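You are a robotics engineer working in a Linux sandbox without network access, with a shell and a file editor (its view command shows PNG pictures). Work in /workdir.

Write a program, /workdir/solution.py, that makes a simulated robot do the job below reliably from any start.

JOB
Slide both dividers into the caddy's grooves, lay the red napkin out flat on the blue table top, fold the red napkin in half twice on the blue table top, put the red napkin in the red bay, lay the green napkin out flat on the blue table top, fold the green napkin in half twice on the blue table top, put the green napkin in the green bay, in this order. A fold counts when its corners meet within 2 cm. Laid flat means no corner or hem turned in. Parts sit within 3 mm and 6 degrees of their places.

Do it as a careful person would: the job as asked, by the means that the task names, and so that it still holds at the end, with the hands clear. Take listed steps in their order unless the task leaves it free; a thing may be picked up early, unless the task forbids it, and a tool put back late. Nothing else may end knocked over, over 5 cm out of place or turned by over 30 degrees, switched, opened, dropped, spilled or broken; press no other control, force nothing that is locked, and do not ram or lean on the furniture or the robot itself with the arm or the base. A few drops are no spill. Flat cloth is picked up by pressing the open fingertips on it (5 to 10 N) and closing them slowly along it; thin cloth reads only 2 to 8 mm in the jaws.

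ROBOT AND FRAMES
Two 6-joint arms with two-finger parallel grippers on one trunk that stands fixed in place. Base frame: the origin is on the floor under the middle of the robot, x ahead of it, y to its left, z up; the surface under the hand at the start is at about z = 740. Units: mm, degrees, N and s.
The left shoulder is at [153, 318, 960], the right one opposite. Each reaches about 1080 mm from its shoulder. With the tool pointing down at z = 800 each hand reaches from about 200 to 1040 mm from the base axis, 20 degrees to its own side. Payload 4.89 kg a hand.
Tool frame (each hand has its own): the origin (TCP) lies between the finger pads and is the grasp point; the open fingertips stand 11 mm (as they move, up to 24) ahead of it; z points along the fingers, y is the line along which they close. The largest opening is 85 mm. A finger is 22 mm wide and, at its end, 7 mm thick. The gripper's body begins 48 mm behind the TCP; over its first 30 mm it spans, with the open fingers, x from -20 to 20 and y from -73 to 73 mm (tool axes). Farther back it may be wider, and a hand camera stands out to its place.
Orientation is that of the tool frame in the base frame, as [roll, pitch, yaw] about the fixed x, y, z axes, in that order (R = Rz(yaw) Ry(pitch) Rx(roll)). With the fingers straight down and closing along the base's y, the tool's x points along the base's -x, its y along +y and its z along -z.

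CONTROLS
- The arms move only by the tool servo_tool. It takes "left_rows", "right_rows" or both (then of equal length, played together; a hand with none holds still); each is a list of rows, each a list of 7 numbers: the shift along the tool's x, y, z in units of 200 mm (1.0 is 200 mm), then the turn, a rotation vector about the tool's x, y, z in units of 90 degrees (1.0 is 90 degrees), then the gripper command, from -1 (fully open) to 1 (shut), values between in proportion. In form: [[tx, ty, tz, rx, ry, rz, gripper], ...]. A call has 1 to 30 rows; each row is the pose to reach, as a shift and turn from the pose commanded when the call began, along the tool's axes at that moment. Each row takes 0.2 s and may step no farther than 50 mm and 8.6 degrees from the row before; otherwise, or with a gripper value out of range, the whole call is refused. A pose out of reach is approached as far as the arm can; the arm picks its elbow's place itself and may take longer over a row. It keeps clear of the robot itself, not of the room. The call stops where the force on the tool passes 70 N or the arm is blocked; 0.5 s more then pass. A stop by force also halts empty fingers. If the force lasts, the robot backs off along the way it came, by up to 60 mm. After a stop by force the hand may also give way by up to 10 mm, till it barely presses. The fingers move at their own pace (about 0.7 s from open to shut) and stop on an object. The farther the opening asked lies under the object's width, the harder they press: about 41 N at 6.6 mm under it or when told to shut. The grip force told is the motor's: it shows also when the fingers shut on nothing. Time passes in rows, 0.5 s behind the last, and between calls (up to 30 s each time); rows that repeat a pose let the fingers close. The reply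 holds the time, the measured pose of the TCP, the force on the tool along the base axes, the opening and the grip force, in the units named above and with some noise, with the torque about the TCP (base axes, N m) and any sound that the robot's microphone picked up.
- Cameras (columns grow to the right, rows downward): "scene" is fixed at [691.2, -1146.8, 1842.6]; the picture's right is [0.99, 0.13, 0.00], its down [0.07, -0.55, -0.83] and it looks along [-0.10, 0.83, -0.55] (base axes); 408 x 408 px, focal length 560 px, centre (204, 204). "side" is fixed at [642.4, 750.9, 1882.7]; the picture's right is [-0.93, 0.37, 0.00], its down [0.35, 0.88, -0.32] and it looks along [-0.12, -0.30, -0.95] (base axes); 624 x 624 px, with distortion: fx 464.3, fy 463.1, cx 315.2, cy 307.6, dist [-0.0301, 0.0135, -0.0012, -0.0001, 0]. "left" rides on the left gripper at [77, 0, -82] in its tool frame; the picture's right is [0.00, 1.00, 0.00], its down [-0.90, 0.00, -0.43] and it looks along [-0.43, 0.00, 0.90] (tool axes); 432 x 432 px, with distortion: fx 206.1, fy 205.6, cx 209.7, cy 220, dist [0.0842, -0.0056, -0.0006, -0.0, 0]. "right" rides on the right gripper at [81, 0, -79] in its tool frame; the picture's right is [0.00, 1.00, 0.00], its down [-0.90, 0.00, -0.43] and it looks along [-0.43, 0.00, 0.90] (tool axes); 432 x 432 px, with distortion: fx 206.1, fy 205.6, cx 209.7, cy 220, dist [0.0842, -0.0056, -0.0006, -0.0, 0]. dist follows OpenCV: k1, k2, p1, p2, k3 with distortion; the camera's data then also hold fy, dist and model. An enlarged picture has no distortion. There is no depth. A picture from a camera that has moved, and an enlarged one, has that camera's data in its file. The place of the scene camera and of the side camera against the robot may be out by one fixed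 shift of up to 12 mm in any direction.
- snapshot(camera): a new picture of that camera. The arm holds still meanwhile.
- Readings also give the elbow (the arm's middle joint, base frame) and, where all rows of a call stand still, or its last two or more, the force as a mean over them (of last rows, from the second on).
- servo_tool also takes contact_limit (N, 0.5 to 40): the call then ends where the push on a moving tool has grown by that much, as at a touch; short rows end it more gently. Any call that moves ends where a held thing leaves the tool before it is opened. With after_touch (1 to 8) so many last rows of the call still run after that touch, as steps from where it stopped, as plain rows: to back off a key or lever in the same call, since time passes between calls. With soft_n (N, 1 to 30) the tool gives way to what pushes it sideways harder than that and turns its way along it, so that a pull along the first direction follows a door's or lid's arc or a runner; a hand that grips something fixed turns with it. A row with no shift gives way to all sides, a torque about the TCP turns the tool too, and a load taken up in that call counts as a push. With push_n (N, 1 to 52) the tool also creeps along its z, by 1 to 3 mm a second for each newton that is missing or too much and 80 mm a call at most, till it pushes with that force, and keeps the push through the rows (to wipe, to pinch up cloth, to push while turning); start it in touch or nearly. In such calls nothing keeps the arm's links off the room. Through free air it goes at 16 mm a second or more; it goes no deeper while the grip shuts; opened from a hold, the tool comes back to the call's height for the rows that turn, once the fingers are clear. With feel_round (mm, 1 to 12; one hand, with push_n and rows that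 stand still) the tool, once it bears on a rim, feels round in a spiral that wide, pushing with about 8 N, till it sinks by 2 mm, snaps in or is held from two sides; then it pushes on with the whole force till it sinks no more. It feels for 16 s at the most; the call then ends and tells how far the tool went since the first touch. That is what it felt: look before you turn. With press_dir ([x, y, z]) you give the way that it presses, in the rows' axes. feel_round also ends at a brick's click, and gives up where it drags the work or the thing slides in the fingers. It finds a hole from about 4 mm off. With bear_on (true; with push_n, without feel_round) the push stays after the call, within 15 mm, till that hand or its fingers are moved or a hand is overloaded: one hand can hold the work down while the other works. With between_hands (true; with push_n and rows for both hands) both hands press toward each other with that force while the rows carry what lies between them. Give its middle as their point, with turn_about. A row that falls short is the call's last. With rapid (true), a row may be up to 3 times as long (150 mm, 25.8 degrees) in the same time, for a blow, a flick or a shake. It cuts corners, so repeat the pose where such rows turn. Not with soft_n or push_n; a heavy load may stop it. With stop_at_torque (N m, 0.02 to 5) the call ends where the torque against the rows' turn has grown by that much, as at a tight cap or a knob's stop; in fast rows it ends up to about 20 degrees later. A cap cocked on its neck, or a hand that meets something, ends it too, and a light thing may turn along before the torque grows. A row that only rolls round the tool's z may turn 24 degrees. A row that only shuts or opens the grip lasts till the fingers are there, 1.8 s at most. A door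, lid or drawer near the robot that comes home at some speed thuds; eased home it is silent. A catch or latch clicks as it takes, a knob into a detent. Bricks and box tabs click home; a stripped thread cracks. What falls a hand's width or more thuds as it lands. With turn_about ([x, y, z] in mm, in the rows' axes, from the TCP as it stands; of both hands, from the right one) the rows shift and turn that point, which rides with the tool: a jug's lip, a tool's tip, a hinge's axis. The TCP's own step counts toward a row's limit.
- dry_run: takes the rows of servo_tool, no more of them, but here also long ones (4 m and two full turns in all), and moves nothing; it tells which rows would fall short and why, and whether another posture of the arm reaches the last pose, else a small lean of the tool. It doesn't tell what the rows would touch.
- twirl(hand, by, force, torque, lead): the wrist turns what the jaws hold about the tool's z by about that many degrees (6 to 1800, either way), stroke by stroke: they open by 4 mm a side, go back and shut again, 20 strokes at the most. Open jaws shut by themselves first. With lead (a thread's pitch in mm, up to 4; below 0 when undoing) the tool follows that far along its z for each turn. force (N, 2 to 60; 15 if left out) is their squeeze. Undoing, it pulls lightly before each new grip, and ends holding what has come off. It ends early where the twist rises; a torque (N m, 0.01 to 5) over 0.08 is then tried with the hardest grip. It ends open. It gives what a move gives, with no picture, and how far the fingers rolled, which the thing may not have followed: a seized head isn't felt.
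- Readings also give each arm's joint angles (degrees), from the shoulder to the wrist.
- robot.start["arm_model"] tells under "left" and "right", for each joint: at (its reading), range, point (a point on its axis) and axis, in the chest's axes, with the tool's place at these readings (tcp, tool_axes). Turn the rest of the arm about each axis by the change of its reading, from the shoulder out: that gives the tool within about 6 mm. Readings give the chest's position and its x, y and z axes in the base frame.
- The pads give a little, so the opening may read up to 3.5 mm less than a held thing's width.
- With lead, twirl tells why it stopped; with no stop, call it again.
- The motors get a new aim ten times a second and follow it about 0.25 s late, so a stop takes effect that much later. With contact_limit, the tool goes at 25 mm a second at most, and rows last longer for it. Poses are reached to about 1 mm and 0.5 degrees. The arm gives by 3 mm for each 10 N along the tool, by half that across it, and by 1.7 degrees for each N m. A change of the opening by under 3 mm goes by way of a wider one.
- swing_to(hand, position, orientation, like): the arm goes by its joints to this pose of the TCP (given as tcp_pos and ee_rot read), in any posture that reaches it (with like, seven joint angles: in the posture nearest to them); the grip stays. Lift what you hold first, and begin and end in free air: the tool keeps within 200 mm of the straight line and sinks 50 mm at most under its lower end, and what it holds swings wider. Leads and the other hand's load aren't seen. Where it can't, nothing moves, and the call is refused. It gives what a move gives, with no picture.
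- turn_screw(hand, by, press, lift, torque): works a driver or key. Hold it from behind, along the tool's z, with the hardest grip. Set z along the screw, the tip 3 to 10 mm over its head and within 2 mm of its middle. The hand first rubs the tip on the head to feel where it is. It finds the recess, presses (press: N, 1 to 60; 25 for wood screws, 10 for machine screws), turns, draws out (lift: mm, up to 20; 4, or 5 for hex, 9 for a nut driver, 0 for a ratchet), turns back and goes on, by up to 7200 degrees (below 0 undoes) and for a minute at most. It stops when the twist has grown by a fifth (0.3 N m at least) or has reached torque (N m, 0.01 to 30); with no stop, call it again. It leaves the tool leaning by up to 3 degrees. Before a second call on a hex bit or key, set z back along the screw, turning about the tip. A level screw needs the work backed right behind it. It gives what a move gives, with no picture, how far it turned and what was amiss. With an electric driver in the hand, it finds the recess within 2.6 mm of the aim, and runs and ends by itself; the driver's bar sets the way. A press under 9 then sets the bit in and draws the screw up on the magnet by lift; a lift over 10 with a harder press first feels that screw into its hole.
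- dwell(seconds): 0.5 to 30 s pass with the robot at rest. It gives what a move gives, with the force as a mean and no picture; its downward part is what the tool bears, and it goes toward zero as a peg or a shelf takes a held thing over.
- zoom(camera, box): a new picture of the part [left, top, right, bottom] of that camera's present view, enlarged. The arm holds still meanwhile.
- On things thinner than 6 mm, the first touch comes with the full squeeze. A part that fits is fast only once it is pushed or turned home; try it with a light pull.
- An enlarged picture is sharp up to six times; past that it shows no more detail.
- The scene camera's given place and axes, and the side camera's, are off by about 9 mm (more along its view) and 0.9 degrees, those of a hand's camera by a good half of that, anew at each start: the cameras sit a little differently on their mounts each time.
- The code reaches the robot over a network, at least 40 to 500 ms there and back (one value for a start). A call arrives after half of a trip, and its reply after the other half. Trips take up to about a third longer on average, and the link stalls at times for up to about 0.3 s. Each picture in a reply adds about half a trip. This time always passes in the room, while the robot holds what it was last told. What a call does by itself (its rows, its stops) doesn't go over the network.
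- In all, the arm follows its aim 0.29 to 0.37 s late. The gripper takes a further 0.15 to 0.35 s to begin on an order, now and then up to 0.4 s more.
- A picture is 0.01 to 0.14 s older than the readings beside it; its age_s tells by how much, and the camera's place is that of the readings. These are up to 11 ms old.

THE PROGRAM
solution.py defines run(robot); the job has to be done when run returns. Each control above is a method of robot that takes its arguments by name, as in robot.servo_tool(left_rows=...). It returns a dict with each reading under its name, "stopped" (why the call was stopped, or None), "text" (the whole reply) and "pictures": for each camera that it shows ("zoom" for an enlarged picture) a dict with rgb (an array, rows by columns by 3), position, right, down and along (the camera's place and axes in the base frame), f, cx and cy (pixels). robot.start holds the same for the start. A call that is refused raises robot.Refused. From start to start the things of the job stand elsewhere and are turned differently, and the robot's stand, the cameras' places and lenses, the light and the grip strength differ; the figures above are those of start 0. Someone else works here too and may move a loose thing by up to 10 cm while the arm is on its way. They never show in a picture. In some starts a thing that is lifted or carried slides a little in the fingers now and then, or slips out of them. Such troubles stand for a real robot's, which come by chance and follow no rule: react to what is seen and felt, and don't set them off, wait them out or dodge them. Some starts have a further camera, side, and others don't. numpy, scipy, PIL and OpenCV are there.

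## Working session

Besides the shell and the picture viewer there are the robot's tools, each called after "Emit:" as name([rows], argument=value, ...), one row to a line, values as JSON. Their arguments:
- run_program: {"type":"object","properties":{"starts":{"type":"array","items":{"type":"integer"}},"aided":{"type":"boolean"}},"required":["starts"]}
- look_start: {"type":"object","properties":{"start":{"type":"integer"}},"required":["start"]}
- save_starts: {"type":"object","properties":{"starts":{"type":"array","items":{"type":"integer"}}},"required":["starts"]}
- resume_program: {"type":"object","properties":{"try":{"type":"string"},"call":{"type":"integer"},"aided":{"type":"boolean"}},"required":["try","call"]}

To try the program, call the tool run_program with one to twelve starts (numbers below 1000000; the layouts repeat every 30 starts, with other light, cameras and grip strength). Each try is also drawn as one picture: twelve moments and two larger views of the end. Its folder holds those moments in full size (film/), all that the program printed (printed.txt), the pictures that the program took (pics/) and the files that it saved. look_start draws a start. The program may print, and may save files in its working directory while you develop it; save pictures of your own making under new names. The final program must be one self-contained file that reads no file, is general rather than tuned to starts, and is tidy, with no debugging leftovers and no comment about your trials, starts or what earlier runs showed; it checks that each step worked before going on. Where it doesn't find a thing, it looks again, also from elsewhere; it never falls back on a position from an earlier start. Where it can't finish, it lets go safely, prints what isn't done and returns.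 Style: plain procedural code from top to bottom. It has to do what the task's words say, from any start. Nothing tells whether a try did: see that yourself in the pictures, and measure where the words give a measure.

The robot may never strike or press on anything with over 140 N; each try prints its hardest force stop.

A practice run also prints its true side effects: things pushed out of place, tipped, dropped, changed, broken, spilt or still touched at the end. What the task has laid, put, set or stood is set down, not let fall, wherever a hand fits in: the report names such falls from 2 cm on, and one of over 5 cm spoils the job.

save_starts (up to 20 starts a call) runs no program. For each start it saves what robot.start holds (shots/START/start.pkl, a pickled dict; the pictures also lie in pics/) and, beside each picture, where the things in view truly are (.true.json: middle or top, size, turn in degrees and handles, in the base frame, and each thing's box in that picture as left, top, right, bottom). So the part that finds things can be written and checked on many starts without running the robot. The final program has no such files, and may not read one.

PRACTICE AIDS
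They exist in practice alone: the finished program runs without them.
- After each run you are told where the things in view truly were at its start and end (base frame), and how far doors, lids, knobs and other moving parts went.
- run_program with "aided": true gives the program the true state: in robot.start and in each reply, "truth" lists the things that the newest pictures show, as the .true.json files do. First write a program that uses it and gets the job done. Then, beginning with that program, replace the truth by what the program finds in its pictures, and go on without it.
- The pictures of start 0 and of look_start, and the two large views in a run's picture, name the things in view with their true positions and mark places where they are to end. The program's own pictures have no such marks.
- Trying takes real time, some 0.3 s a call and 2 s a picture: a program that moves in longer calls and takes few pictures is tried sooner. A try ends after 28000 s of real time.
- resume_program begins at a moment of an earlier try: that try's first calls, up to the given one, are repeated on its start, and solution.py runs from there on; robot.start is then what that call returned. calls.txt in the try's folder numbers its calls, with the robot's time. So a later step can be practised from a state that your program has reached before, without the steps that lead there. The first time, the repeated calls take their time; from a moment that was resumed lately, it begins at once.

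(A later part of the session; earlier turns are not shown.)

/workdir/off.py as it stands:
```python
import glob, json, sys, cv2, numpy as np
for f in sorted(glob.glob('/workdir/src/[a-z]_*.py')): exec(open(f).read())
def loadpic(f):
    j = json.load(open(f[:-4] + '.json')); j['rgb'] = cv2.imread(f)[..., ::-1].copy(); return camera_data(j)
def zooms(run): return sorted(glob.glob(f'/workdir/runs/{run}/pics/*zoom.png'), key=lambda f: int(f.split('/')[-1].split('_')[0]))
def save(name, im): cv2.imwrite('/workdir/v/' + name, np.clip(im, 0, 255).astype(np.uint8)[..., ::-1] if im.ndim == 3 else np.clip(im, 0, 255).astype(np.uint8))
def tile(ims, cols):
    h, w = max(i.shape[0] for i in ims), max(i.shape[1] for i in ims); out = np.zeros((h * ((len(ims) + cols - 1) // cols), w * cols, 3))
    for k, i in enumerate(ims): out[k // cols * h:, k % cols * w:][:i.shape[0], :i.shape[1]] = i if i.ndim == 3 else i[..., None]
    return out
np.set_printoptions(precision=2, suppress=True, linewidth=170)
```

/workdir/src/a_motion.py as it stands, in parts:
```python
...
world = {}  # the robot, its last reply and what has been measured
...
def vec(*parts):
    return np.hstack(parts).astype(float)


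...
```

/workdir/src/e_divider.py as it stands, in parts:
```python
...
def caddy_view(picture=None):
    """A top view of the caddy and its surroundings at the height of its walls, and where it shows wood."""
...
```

Emit:
run_program(starts=[0,1,2,3,4,5,6,7,8,9,10,11], aided=true)

```text
start 0: the program ran to its end; ended at 826 s after 369 calls; force stops 0; side effects: none; picture: runs/046_start0/film.png
truly, at the start (base frame, mm): divider middle [576.0, 360.0, 766.0], turned -58.0 degrees; divider middle [692.0, 323.0, 766.0], turned -92.0 degrees; red napkin middle [475.0, 701.0, 759.0], its own corners [[462.0, 781.0, 741.0], [390.0, 681.0, 764.0], [434.0, 593.0, 741.0], [567.0, 773.0, 741.0]], 31% lying open; blue table top top [608.0, 380.0, 740.0], turned -90.0 degrees; red bay top [463.0, 45.0, 746.0], turned -90.0 degrees; green napkin middle [695.0, 690.0, 757.0], its own corners [[692.0, 796.0, 759.0], [682.0, 703.0, 741.0], [690.0, 562.0, 741.0], [730.0, 737.0, 741.0]], 25% lying open; green bay top [715.0, 45.0, 746.0], turned -90.0 degrees; table caddy middle [589.0, 45.0, 762.0], turned -90.0 degrees
truly, at the end (base frame, mm): divider middle [567.0, 45.0, 772.0], turned -90.0 degrees; divider middle [612.0, 44.0, 772.0], turned -90.0 degrees; red napkin middle [498.0, 19.0, 752.0], its own corners [[442.0, -55.0, 750.0], [434.0, -50.0, 747.0], [415.0, -43.0, 747.0], [441.0, -55.0, 747.0]], 25% lying open; blue table top top [608.0, 380.0, 740.0], turned -90.0 degrees; red bay top [463.0, 45.0, 746.0], turned -90.0 degrees; green napkin middle [610.0, 415.0, 748.0], its own corners [[574.0, 469.0, 742.0], [499.0, 326.0, 745.0], [523.0, 324.0, 758.0], [627.0, 426.0, 741.0]], 42% lying open; green bay top [715.0, 45.0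, 746.0], turned -90.0 degrees
truly, parts that move: light switch rocker turns from -7 (shut) to 7 (open) degrees: 7 at the start, 7 to 7 on the way, 7 at the end
dividers ['red', 'green'] 128
red flat True 326
 packet ([4.0, 6.0, 10.0, 17.0, 18.0, 21.0], 0.26, 757.0)
 bay hook ([3.0, 9.0, 10.0, 20.0, 29.0, 30.0], 0.25, 786.0)
green flat False 821
 packet None

start 1: the program ran to its end; ended at 602 s after 245 calls; force stops 0; side effects: none; picture: runs/046_start1/film.png
truly, at the start (base frame, mm): divider middle [560.0, 298.0, 766.0], turned -110.0 degrees; divider middle [648.0, 346.0, 766.0], turned -101.0 degrees; red napkin middle [475.0, 701.0, 759.0], its own corners [[462.0, 781.0, 741.0], [390.0, 681.0, 764.0], [434.0, 593.0, 741.0], [567.0, 773.0, 741.0]], 31% lying open; blue table top top [608.0, 380.0, 740.0], turned -90.0 degrees; red bay top [463.0, 45.0, 746.0], turned -90.0 degrees; green napkin middle [695.0, 690.0, 757.0], its own corners [[692.0, 796.0, 759.0], [682.0, 703.0, 741.0], [690.0, 562.0, 741.0], [730.0, 737.0, 741.0]], 25% lying open; green bay top [715.0, 45.0, 746.0], turned -90.0 degrees; table caddy middle [589.0, 45.0, 762.0], turned -90.0 degrees
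truly, at the end (base frame, mm): divider middle [567.0, 44.0, 772.0], turned -90.0 degrees; divider middle [611.0, 45.0, 772.0], turned -90.0 degrees; red napkin middle [429.0, 295.0, 743.0], its own corners [[359.0, 232.0, 743.0], [361.0, 227.0, 741.0], [342.0, 236.0, 741.0], [343.0, 246.0, 741.0]], 27% lying open; blue table top top [608.0, 380.0, 740.0], turned -90.0 degrees; red bay top [463.0, 45.0, 746.0], turned -90.0 degrees; green napkin middle [695.0, 690.0, 757.0], its own corners [[692.0, 796.0, 759.0], [682.0, 703.0, 741.0], [690.0, 562.0, 741.0], [730.0, 737.0, 741.0]], 25% lying open; green bay top [715.0, 45.0, 746.0], turned -90.0 degrees; table caddy middle [589.0, 45.0, 762.0], turned -90.0 degrees
truly, parts that move: light switch rocker turns from -7 (shut) to 7 (open) degrees: 7 at the start, 7 to 7 on the way, 7 at the end
dividers ['red', 'green'] 217
red flat True 457
 packet ([6.0, 10.0, 17.0, 20.0, 21.0, 25.0], 0.27, 759.0)

start 2: the program ran to its end; ended at 901 s after 425 calls; force stops 1, the hardest at 70 N; side effects: napkin red is still touched; picture: runs/046_start2/film.png
truly, at the start (base frame, mm): divider middle [545.0, 345.0, 766.0], turned -118.0 degrees; divider middle [686.0, 343.0, 766.0], turned -81.0 degrees; red napkin middle [475.0, 701.0, 759.0], its own corners [[462.0, 781.0, 741.0], [390.0, 681.0, 764.0], [434.0, 593.0, 741.0], [567.0, 773.0, 741.0]], 31% lying open; blue table top top [608.0, 380.0, 740.0], turned -90.0 degrees; red bay top [463.0, 45.0, 746.0], turned -90.0 degrees; green napkin middle [695.0, 690.0, 757.0], its own corners [[692.0, 796.0, 759.0], [682.0, 703.0, 741.0], [690.0, 562.0, 741.0], [730.0, 737.0, 741.0]], 25% lying open; green bay top [715.0, 45.0, 746.0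], turned -90.0 degrees; table caddy middle [589.0, 45.0, 762.0], turned -90.0 degrees; light switch rocker middle [884.0, -200.0, 1143.0], turned to 7.0 degrees (shut -7.0, open 7.0)
truly, at the end (base frame, mm): 
truly, parts that move: light switch rocker turns from -7 (shut) to 7 (open) degrees: 7 at the start, 7 to 7 on the way, 7 at the end
dividers ['red', 'green'] 538
cap

start 3: the program ran to its end; ended at 840 s after 386 calls; force stops 1, the hardest at 70 N; side effects: none; picture: runs/046_start3/film.png
truly, at the start (base frame, mm): divider middle [570.0, 296.0, 766.0], turned -76.0 degrees; divider middle [693.0, 315.0, 766.0], turned -80.0 degrees; red napkin middle [475.0, 701.0, 759.0], its own corners [[462.0, 781.0, 741.0], [390.0, 681.0, 764.0], [434.0, 593.0, 741.0], [567.0, 773.0, 741.0]], 31% lying open; blue table top top [608.0, 380.0, 740.0], turned -90.0 degrees; red bay top [463.0, 45.0, 746.0], turned -90.0 degrees; green napkin middle [695.0, 690.0, 757.0], its own corners [[692.0, 796.0, 759.0], [682.0, 703.0, 741.0], [690.0, 562.0, 741.0], [730.0, 737.0, 741.0]], 25% lying open; green bay top [715.0, 45.0, 746.0], turned -90.0 degrees; table caddy middle [589.0, 45.0, 762.0], turned -90.0 degrees
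truly, at the end (base frame, mm): divider middle [567.0, 44.0, 772.0], turned -90.0 degrees; divider middle [612.0, 44.0, 772.0], turned -90.0 degrees; red napkin middle [449.0, 71.0, 759.0], its own corners [[395.0, -7.0, 748.0], [393.0, -12.0, 747.0], [337.0, 86.0, 790.0], [349.0, 106.0, 798.0]], 31% lying open; blue table top top [608.0, 380.0, 740.0], turned -90.0 degrees; red bay top [463.0, 45.0, 746.0], turned -90.0 degrees; green napkin middle [719.0, 39.0, 750.0], its own corners [[701.0, -24.0, 774.0], [642.0, -42.0, 747.0], [628.0, -34.0, 751.0], [657.0, -19.0, 749.0]], 28% lying open; green bay top [715.0, 45.0, 746.0], turned -90.0 degrees; table caddy middle [589.0, 45.0, 762.0], turned -90.0 degrees; light switch rocker middle [884.0, -200.0, 1143.0], turned to 7.0 degrees (shut -7.0, open 7.0)
truly, parts that move: light switch rocker turns from -7 (shut) to 7 (open) degrees: 7 at the start, 7 to 7 on the way, 7 at the end
dividers ['red', 'green'] 172
red flat True 371
 packet ([1.0, 8.0, 8.0, 14.0, 19.0, 20.0], 0.27, 753.0)
 bay hook ([6.0, 25.0, 117.0, 120.0, 132.0, 136.0], 0.31, 812.0)
green flat True 698
 packet ([15.0, 18.0, 28.0, 31.0, 37.0, 40.0], 0.29, 758.0)
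 bay two ([17.0, 28.0, 33.0, 51.0, 67.0, 77.0], 0.28, 780.0)

start 4: the program ran to its end; ended at 488 s after 220 calls; force stops 0; side effects: none; picture: runs/046_start4/film.png
truly, at the start (base frame, mm): divider middle [560.0, 312.0, 766.0], turned -92.0 degrees; divider middle [656.0, 281.0, 766.0], turned -73.0 degrees; red napkin middle [475.0, 701.0, 759.0], its own corners [[462.0, 781.0, 741.0], [390.0, 681.0, 764.0], [434.0, 593.0, 741.0], [567.0, 773.0, 741.0]], 31% lying open; blue table top top [608.0, 380.0, 740.0], turned -90.0 degrees; red bay top [463.0, 45.0, 746.0], turned -90.0 degrees; green napkin middle [695.0, 690.0, 757.0], its own corners [[692.0, 796.0, 759.0], [682.0, 703.0, 741.0], [690.0, 562.0, 741.0], [730.0, 737.0, 741.0]], 25% lying open; green bay top [715.0, 45.0, 746.0], turned -90.0 degrees; table caddy middle [589.0, 45.0, 762.0], turned -90.0 degrees; light switch rocker middle [884.0, -200.0, 1143.0], turned to 7.0 degrees (shut -7.0, open 7.0)
truly, at the end (base frame, mm): divider middle [567.0, 45.0, 772.0], turned -90.0 degrees; divider middle [611.0, 44.0, 772.0], turned -90.0 degrees; red napkin middle [636.0, 468.0, 751.0], its own corners [[641.0, 318.0, 741.0], [658.0, 490.0, 745.0], [494.0, 448.0, 741.0], [635.0, 512.0, 741.0]], 35% lying open; blue table top top [608.0, 380.0, 740.0], turned -90.0 degrees; red bay top [463.0, 45.0, 746.0], turned -90.0 degrees; green napkin middle [695.0, 690.0, 757.0], its own corners [[692.0, 796.0, 759.0], [682.0, 703.0, 741.0], [690.0, 562.0, 741.0], [730.0, 737.0, 741.0]], 25% lying open; green bay top [715.0, 45.0, 746.0], turned -90.0 degrees
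truly, parts that move: light switch rocker turns from -7 (shut) to 7 (open) degrees: 7 at the start, 7 to 7 on the way, 7 at the end
dividers ['red', 'green'] 146
red flat False 483
 packet None

start 5: the program ran to its end; ended at 902 s after 386 calls; force stops 1, the hardest at 70 N; side effects: napkin green is still touched; picture: runs/046_start5/film.png
truly, at the start (base frame, mm): divider middle [575.0, 300.0, 766.0], turned -101.0 degrees; divider middle [643.0, 330.0, 766.0], turned -97.0 degrees; red napkin middle [475.0, 701.0, 759.0], its own corners [[462.0, 781.0, 741.0], [390.0, 681.0, 764.0], [434.0, 593.0, 741.0], [567.0, 773.0, 741.0]], 31% lying open; blue table top top [608.0, 380.0, 740.0], turned -90.0 degrees; red bay top [463.0, 45.0, 746.0], turned -90.0 degrees; green napkin middle [695.0, 690.0, 757.0], its own corners [[692.0, 796.0, 759.0], [682.0, 703.0, 741.0], [690.0, 562.0, 741.0], [730.0, 737.0, 741.0]], 25% lying open; green bay top [715.0, 45.0, 746.0], turned -90.0 degrees; table caddy middle [589.0, 45.0, 762.0], turned -90.0 degrees
truly, at the end (base frame, mm): divider middle [567.0, 45.0, 772.0], turned -90.0 degrees; divider middle [612.0, 45.0, 772.0], turned -90.0 degrees; red napkin middle [462.0, 50.0, 759.0], its own corners [[400.0, -29.0, 747.0], [416.0, -20.0, 748.0], [372.0, 53.0, 747.0], [384.0, 69.0, 753.0]], 25% lying open; blue table top top [608.0, 380.0, 740.0], turned -90.0 degrees; red bay top [463.0, 45.0, 746.0], turned -90.0 degrees; green napkin middle [721.0, 323.0, 923.0], its own corners [[706.0, 173.0, 806.0], [766.0, 192.0, 968.0], [721.0, 475.0, 941.0], [727.0, 453.0, 801.0]], 16% lying open; green bay top [715.0, 45.0, 746.0], turned -90.0 degrees; table caddy middle [589.0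, 45.0, 762.0], turned -90.0 degrees; light switch rocker middle [884.0, -200.0, 1143.0], turned to 7.0 degrees (shut -7.0, open 7.0)
truly, parts that move: light switch rocker turns from -7 (shut) to 7 (open) degrees: 7 at the start, 7 to 7 on the way, 7 at the end
dividers ['red', 'green'] 134
red flat True 481
 packet ([15.0, 31.0, 35.0, 46.0, 66.0, 77.0], 0.28, 758.0)
 bay hook ([18.0, 21.0, 85.0, 87.0, 95.0, 99.0], 0.25, 786.0)
cap

start 6: the program ran to its end; ended at 902 s after 384 calls; force stops 3, the hardest at 70 N; side effects: napkin green is still touched; picture: runs/046_start6/film.png
truly, at the start (base frame, mm): divider middle [605.0, 295.0, 766.0], turned -92.0 degrees; divider middle [694.0, 288.0, 766.0], turned -66.0 degrees; red napkin middle [475.0, 701.0, 759.0], its own corners [[462.0, 781.0, 741.0], [390.0, 681.0, 764.0], [434.0, 593.0, 741.0], [567.0, 773.0, 741.0]], 31% lying open; blue table top top [608.0, 380.0, 740.0], turned -90.0 degrees; red bay top [463.0, 45.0, 746.0], turned -90.0 degrees; green napkin middle [695.0, 690.0, 757.0], its own corners [[692.0, 796.0, 759.0], [682.0, 703.0, 741.0], [690.0, 562.0, 741.0], [730.0, 737.0, 741.0]], 25% lying open; green bay top [715.0, 45.0, 746.0], turned -90.0 degrees; table caddy middle [589.0, 45.0, 762.0], turned -90.0 degrees
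truly, at the end (base frame, mm): divider middle [567.0, 45.0, 772.0], turned -90.0 degrees; divider middle [611.0, 45.0, 772.0], turned -90.0 degrees; red napkin middle [459.0, 67.0, 755.0], its own corners [[377.0, 54.0, 754.0], [395.0, 3.0, 749.0], [397.0, -10.0, 747.0], [411.0, 62.0, 749.0]], 26% lying open; blue table top top [608.0, 380.0, 740.0], turned -90.0 degrees; red bay top [463.0, 44.0, 746.0], turned -90.0 degrees; green napkin middle [426.0, 211.0, 976.0], its own corners [[421.0, 253.0, 1091.0], [425.0, 225.0, 920.0], [398.0, 239.0, 788.0], [483.0, 183.0, 893.0]], 13% lying open; green bay top [715.0, 44.0, 746.0], turned -90.0 degrees
truly, parts that move: light switch rocker turns from -7 (shut) to 7 (open) degrees: 7 at the start, 7 to 7 on the way, 7 at the end
dividers ['red', 'green'] 137
red flat True 647
 packet ([12.0, 13.0, 21.0, 23.0, 24.0, 36.0], 0.28, 763.0)
 bay hook ([13.0, 35.0, 54.0, 61.0, 67.0, 73.0], 0.26, 793.0)
cap

start 7: the program ran to its end; ended at 504 s after 243 calls; force stops 1, the hardest at 70 N; side effects: none; picture: runs/046_start7/film.png
truly, at the start (base frame, mm): divider middle [596.0, 352.0, 766.0], turned -74.0 degrees; divider middle [678.0, 350.0, 766.0], turned -108.0 degrees; red napkin middle [474.0, 701.0, 759.0], its own corners [[462.0, 781.0, 741.0], [390.0, 682.0, 764.0], [434.0, 594.0, 741.0], [567.0, 773.0, 741.0]], 31% lying open; blue table top top [608.0, 380.0, 740.0], turned -90.0 degrees; red bay top [463.0, 45.0, 746.0], turned -90.0 degrees; green napkin middle [695.0, 691.0, 757.0], its own corners [[692.0, 796.0, 759.0], [681.0, 703.0, 741.0], [689.0, 562.0, 741.0], [729.0, 737.0, 741.0]], 25% lying open; green bay top [715.0, 45.0, 746.0], turned -90.0 degrees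; table caddy middle [589.0, 45.0, 762.0], turned -90.0 degrees
truly, at the end (base frame, mm): divider middle [567.0, 44.0, 772.0], turned -90.0 degrees; divider middle [611.0, 45.0, 772.0], turned -90.0 degrees; red napkin middle [440.0, 295.0, 753.0], its own corners [[377.0, 236.0, 741.0], [382.0, 219.0, 741.0], [425.0, 227.0, 742.0], [329.0, 284.0, 741.0]], 27% lying open; blue table top top [608.0, 380.0, 740.0], turned -90.0 degrees; red bay top [463.0, 45.0, 746.0], turned -90.0 degrees; green napkin middle [695.0, 691.0, 757.0], its own corners [[692.0, 796.0, 759.0], [681.0, 703.0, 741.0], [689.0, 562.0, 741.0], [729.0, 737.0, 741.0]], 25% lying open; green bay top [715.0, 45.0, 746.0], turned -90.0 degrees; table caddy middle [589.0, 45.0, 762.0], turned -90.0 degrees
dividers ['red', 'green'] 199
red flat True 391
 packet None

start 8: the program ran to its end; ended at 902 s after 341 calls; force stops 0; side effects: none; picture: runs/046_start8/film.png
truly, at the start (base frame, mm): divider middle [588.0, 304.0, 766.0], turned -89.0 degrees; divider middle [694.0, 321.0, 766.0], turned -110.0 degrees; red napkin middle [475.0, 701.0, 759.0], its own corners [[462.0, 781.0, 741.0], [390.0, 681.0, 764.0], [434.0, 593.0, 741.0], [567.0, 773.0, 741.0]], 31% lying open; blue table top top [608.0, 380.0, 740.0], turned -90.0 degrees; red bay top [463.0, 45.0, 746.0], turned -90.0 degrees; green napkin middle [695.0, 690.0, 757.0], its own corners [[692.0, 796.0, 759.0], [682.0, 703.0, 741.0], [690.0, 562.0, 741.0], [730.0, 737.0, 741.0]], 25% lying open; green bay top [715.0, 45.0, 746.0], turned -90.0 degrees; table caddy middle [589.0, 45.0, 762.0], turned -90.0 degrees
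truly, at the end (base frame, mm): divider middle [567.0, 45.0, 772.0], turned -90.0 degrees; divider middle [612.0, 44.0, 772.0], turned -90.0 degrees; red napkin middle [459.0, 54.0, 752.0], its own corners [[412.0, -27.0, 748.0], [402.0, -34.0, 756.0], [368.0, 40.0, 781.0], [392.0, 40.0, 749.0]], 28% lying open; blue table top top [608.0, 380.0, 740.0], turned -90.0 degrees; red bay top [463.0, 45.0, 746.0], turned -90.0 degrees; green napkin middle [576.0, 345.0, 743.0], its own corners [[439.0, 192.0, 741.0], [725.0, 199.0, 742.0], [712.0, 497.0, 741.0], [448.0, 466.0, 755.0]], 92% lying open; green bay top [715.0, 45.0, 746.0], turned -90.0 degrees
truly, parts that move: light switch rocker turns from -7 (shut) to 7 (open) degrees: 7 at the start, 7 to 7 on the way, 7 at the end
dividers ['red', 'green'] 158
red flat True 320
 packet ([7.0, 21.0, 25.0, 31.0, 36.0, 46.0], 0.28, 761.0)
 bay hook ([15.0, 40.0, 70.0, 75.0, 85.0, 87.0], 0.28, 781.0)
cap

start 9: the program ran to its end; ended at 500 s after 284 calls; force stops 1, the hardest at 91 N; side effects: caddy was pushed out of place; picture: runs/046_start9/film.png
truly, at the start (base frame, mm): divider middle [600.0, 283.0, 766.0], turned -87.0 degrees; divider middle [685.0, 369.0, 766.0], turned -78.0 degrees; red napkin middle [475.0, 701.0, 759.0], its own corners [[462.0, 781.0, 741.0], [390.0, 681.0, 764.0], [434.0, 593.0, 741.0], [567.0, 773.0, 741.0]], 31% lying open; blue table top top [608.0, 380.0, 740.0], turned -90.0 degrees; red bay top [463.0, 45.0, 746.0], turned -90.0 degrees; green napkin middle [695.0, 690.0, 757.0], its own corners [[692.0, 796.0, 759.0], [682.0, 703.0, 741.0], [690.0, 562.0, 741.0], [730.0, 737.0, 741.0]], 25% lying open; green bay top [715.0, 45.0, 746.0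], turned -90.0 degrees; table caddy middle [589.0, 45.0, 762.0], turned -90.0 degrees
truly, at the end (base frame, mm): divider middle [596.0, 187.0, 779.0], turned -96.0 degrees; divider middle [680.0, 331.0, 745.0], turned -75.0 degrees; red napkin middle [475.0, 701.0, 759.0], its own corners [[462.0, 781.0, 741.0], [390.0, 681.0, 764.0], [434.0, 593.0, 741.0], [567.0, 773.0, 741.0]], 31% lying open; blue table top top [608.0, 380.0, 740.0], turned -90.0 degrees; red bay top [493.0, 200.0, 753.0], turned -96.0 degrees; green napkin middle [695.0, 690.0, 757.0], its own corners [[692.0, 796.0, 759.0], [682.0, 703.0, 741.0], [690.0, 562.0, 741.0], [730.0, 737.0, 741.0]], 25% lying open; green bay top [743.0, 175.0, 753.0], turned -96.0 degrees; table caddy middle [618.0, 186.0, 769.0], turned -96.0 degrees
dividers ['red'] 340
red flat False 495
 packet None

start 10: the program ran to its end; ended at 425 s after 192 calls; force stops 0; side effects: none; picture: runs/046_start10/film.png
truly, at the start (base frame, mm): divider middle [619.0, 331.0, 766.0], turned -93.0 degrees; divider middle [549.0, 410.0, 766.0], turned -113.0 degrees; red napkin middle [475.0, 701.0, 759.0], its own corners [[462.0, 781.0, 741.0], [390.0, 681.0, 764.0], [434.0, 593.0, 741.0], [567.0, 773.0, 741.0]], 31% lying open; blue table top top [608.0, 380.0, 740.0], turned -90.0 degrees; red bay top [463.0, 45.0, 746.0], turned -90.0 degrees; green napkin middle [695.0, 690.0, 757.0], its own corners [[692.0, 796.0, 759.0], [682.0, 703.0, 741.0], [690.0, 562.0, 741.0], [730.0, 737.0, 741.0]], 25% lying open; green bay top [715.0, 45.0, 746.0], turned -90.0 degrees; table caddy middle [589.0, 45.0, 762.0], turned -90.0 degrees; light switch rocker middle [884.0, -200.0, 1143.0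], turned to 7.0 degrees (shut -7.0, open 7.0)
truly, at the end (base frame, mm): divider middle [609.0, 45.0, 772.0], turned -90.0 degrees; divider middle [565.0, 45.0, 772.0], turned -90.0 degrees; red napkin middle [589.0, 370.0, 750.0], its own corners [[613.0, 429.0, 741.0], [674.0, 513.0, 741.0], [529.0, 334.0, 755.0], [509.0, 261.0, 741.0]], 37% lying open; blue table top top [608.0, 380.0, 740.0], turned -90.0 degrees; red bay top [462.0, 45.0, 746.0], turned -90.0 degrees; green napkin middle [695.0, 690.0, 757.0], its own corners [[692.0, 796.0, 759.0], [682.0, 703.0, 741.0], [690.0, 562.0, 741.0], [730.0, 737.0, 741.0]], 25% lying open; green bay top [714.0, 45.0, 746.0], turned -90.0 degrees
truly, parts that move: light switch rocker turns from -7 (shut) to 7 (open) degrees: 7 at the start, 7 to 7 on the way, 7 at the end
dividers ['red', 'green'] 152
red flat False 420
 packet None

start 11: the program ran to its end; ended at 742 s after 301 calls; force stops 1, the hardest at 70 N; side effects: none; picture: runs/046_start11/film.png
truly, at the start (base frame, mm): divider middle [574.0, 327.0, 766.0], turned -83.0 degrees; divider middle [662.0, 330.0, 766.0], turned -112.0 degrees; red napkin middle [475.0, 701.0, 759.0], its own corners [[462.0, 781.0, 741.0], [390.0, 681.0, 764.0], [434.0, 593.0, 741.0], [567.0, 773.0, 741.0]], 31% lying open; blue table top top [608.0, 380.0, 740.0], turned -90.0 degrees; red bay top [463.0, 45.0, 746.0], turned -90.0 degrees; green napkin middle [695.0, 690.0, 757.0], its own corners [[692.0, 796.0, 759.0], [682.0, 703.0, 741.0], [690.0, 562.0, 741.0], [730.0, 737.0, 741.0]], 25% lying open; green bay top [715.0, 45.0, 746.0], turned -90.0 degrees; table caddy middle [589.0, 45.0, 762.0], turned -90.0 degrees
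truly, at the end (base frame, mm): divider middle [567.0, 44.0, 772.0], turned -90.0 degrees; divider middle [611.0, 44.0, 772.0], turned -90.0 degrees; red napkin middle [455.0, 55.0, 751.0], its own corners [[395.0, -24.0, 748.0], [391.0, -23.0, 747.0], [368.0, 36.0, 773.0], [378.0, 36.0, 773.0]], 27% lying open; blue table top top [608.0, 380.0, 740.0], turned -90.0 degrees; red bay top [463.0, 45.0, 746.0], turned -90.0 degrees; green napkin middle [564.0, 356.0, 743.0], its own corners [[407.0, 502.0, 741.0], [702.0, 500.0, 753.0], [705.0, 207.0, 754.0], [480.0, 245.0, 741.0]], 89% lying open; green bay top [715.0, 45.0, 746.0], turned -90.0 degrees; table caddy middle [589.0, 45.0, 762.0], turned -90.0 degrees
truly, parts that move: light switch rocker turns from -7 (shut) to 7 (open) degrees: 7 at the start, 7 to 7 on the way, 7 at the end
dividers ['red', 'green'] 156
red flat True 301
 packet ([5.0, 5.0, 6.0, 15.0, 17.0, 20.0], 0.26, 756.0)
 bay hook ([4.0, 10.0, 66.0, 67.0, 68.0, 70.0], 0.27, 773.0)
green flat False 736
 packet None
```

```bash
cd /workdir; sed -i "s/def run_number(): .*/def run_number(): return int(re.findall(r'start(\\\\d+)', os.getcwd())[-1])/" src/dev.py; grep run_number src/dev.py; for s in 2 9; do echo == $s; grep -v "caddy \[\|held check" runs/046_start$s/log.txt | sed '/VARIANT/,$d' | cut -c1-170 | sed 's/; the commanded pose.*//'; done
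```

```text
def run_number(): return int(re.findall(r'start(\d+)', os.getcwd())[-1])
== 2
56 [64] bearings True [589.   45.5 746.   -0. ] [[313.0, -100.0], [889.0, 851.0]]
68 [79] divider [ 545.8  345.4 -117.7] False
      truth [([545.0, 345.0, 766.0], -118.0, 0), ([686.0, 343.0, 766.0], -81.0, 0)]
   STOP 80.2 stopped in row 2 (left hand): the held thing left the tool
88 [97] sits red 0 False -6.0
114 [122] stray [814.9 -96.7 -52. ] False 748.0 748.55 0.0
130 [137] stray [814.9 -96.7 -52. ] False 784.9 784.1 0.2
147 [151] stray [814.9 -96.7 -52. ] False 748.0 748.55 0.0
175 [173] stray [ 392.9  -64.5 -126. ] False 784.9 784.1 0.0
192 [188] stray [ 392.9  -64.5 -126. ] False 748.0 748.55 0.0
208 [201] stray [ 392.9  -64.5 -126. ] False 748.0 748.55 0.0
236 [226] stray [ 368.9  -98.7 -126. ] False 748.0 748.55 0.0
252 [239] stray [ 368.9  -98.7 -126. ] False 784.6 784.2 0.1
270 [255] stray [ 368.9  -98.7 -126. ] False 748.0 748.55 0.0
287 [272] divider [ 546.7  345.  -117.6] False
      truth [([546.0, 344.0, 766.0], -118.0, 0), ([686.0, 343.0, 766.0], -81.0, 0)]
   STOP 295.7 stopped in row 1 (left hand): the held thing left the tool
303 [284] sits red 0 False -6.0
318 [299] divider [ 568.5  332.  -114.2] True
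      truth [([568.0, 331.0, 745.0], -114.0, 90), ([686.0, 343.0, 766.0], -81.0, 0)]
388 [365] stray [ 393.1  -66.6 -126. ] False 785.0 784.1 0.1
405 [379] stray [ 393.1  -66.6 -126. ] False 748.0 748.55 0.0
422 [394] stray [ 393.1  -66.6 -126. ] False 748.0 748.55 0.0
440 [415] divider [406.3 347.  -89.6] False
      truth [([406.0, 346.0, 766.0], -90.0, 180), ([686.0, 343.0, 766.0], -81.0, 0)]
   STOP 449.1 stopped in row 3 (left hand): the held thing left the tool
466 [440] divider [406.2 346.7 -89.3] False
      truth [([406.0, 346.0, 766.0], -89.0, 180), ([686.0, 343.0, 766.0], -81.0, 0)]
487 [461] probe False 0.09 [-0.3, -0.3, -0.3] 32.0
      truth [([567.0, 44.0, 803.0], -90.0, 179), ([686.0, 343.0, 766.0], -81.0, 0)]
490 [463] down 0.5 [0.3, 1.3, 0.3] [0.02, 0.03, 0.02]
496 [469] sits red 0 True -0.1
498 [470] fitted red True
508 [481] divider [685.9 344.1 -81.3] False
      truth [([567.0, 45.0, 772.0], -90.0, 180), ([686.0, 343.0, 766.0], -81.0, 0)]
527 [497] probe False 0.04 [0.3, 0.2, -0.2] 32.0
      truth [([567.0, 45.0, 772.0], -90.0, 180), ([611.0, 44.0, 804.0], -90.0, 0)]
530 [499] down 0.1 [0.9, 0.1, 0.7] [0.01, 0.0, -0.01]
536 [504] sits green 0 True -0.3
538 [506] fitted green True
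== 9
56 [54] bearings True [589.2  45.  746.   -0. ] [[322.0, -73.0], [901.0, 866.0]]
67 [68] divider [600.  283.4 -86.6] False
      truth [([600.0, 283.0, 766.0], -87.0, 0), ([685.0, 369.0, 766.0], -78.0, 0)]
85 [86] probe False 0.03 [0.2, -0.7, -0.5] 32.0
      truth [([566.0, 45.0, 803.0], -90.0, 0), ([685.0, 369.0, 766.0], -78.0, 0)]
87 [89] down 0.4 [-0.4, 0.3, 0.6] [0.01, -0.03, 0.01]
94 [94] sits red 0 True -0.3
96 [95] fitted red True
107 [107] divider [685.3 369.2 -77.7] False
      truth [([567.0, 45.0, 772.0], -90.0, 0), ([685.0, 369.0, 766.0], -78.0, 0)]
   STOP 119.3 stopped in row 9 (left hand): the held thing left the tool
126 [123] sits green 0 False -6.0
158 [151] stray [767.  -78.9 -64. ] False 748.0 763.9 29.4
176 [166] stray [767.  -78.9 -64. ] False 748.0 748.55 0.1
193 [181] stray [767.  -78.9 -64. ] False 748.0 748.55 0.0
224 [209] stray [345.3 201.9 -94. ] False 748.0 748.55 0.0
242 [222] stray [345.3 201.9 -94. ] False 748.0 748.55 0.0
258 [236] stray [345.3 201.9 -94. ] False 784.4 758.95 8.7
   STOP 266.0 stopped in row 11 (left hand): the force on the tool passed its limit at 91 N (the readings are from after the stop)
340 [320] fitted green False
```

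```bash
cd /workdir; cat > /tmp/s.py <<'E'
exec(open('/workdir/off.py').read()); V={}
world.update(z=740., caddy=vec(589,45,746,0), table=np.array([[329,-92],[887,852.]]))
ims=[]
for n in (2,9):
    sel=[f for f in zooms(f'046_start{n}') for p in [loadpic(f)] if abs(p['position'][0]-589)<25 and abs(p['position'][1]-212)<25 and 1070<p['position'][2]<1110]
    print([(f.split('/')[-1],loadpic(f)['position'].round(1).tolist()) for f in sel])
    empty=caddy_view(loadpic(sel[0])); view=caddy_view(loadpic(sel[1]))
    new = view['wooden'] & empty['seen'] & (~empty['wooden'] | (view['rgb'][..., 1] > 1.12 * empty['rgb'][..., 1]))
    ims+=[empty['rgb'],view['rgb'],empty['wooden']*255,view['wooden']*255,new*255]
save('a.png',tile(ims,5))
E
python3 /tmp/s.py
```

```text
[('040_zoom.png', [588.2, 213.4, 1095.1]), ('075_zoom.png', [587.3, 210.4, 1094.4]), ('106_zoom.png', [586.8, 211.9, 1094.1]), ('135_zoom.png', [591.0, 210.6, 1093.0]), ('163_zoom.png', [589.7, 212.3, 1091.6]), ('186_zoom.png', [587.2, 212.0, 1092.7]), ('215_zoom.png', [592.4, 211.1, 1093.2]), ('241_zoom.png', [589.3, 210.1, 1095.6]), ('259_zoom.png', [588.2, 214.7, 1092.8])]
[('040_zoom.png', [587.7, 213.3, 1092.3]), ('104_zoom.png', [590.6, 214.8, 1093.7]), ('136_zoom.png', [573.7, 210.0, 1092.6])]
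```

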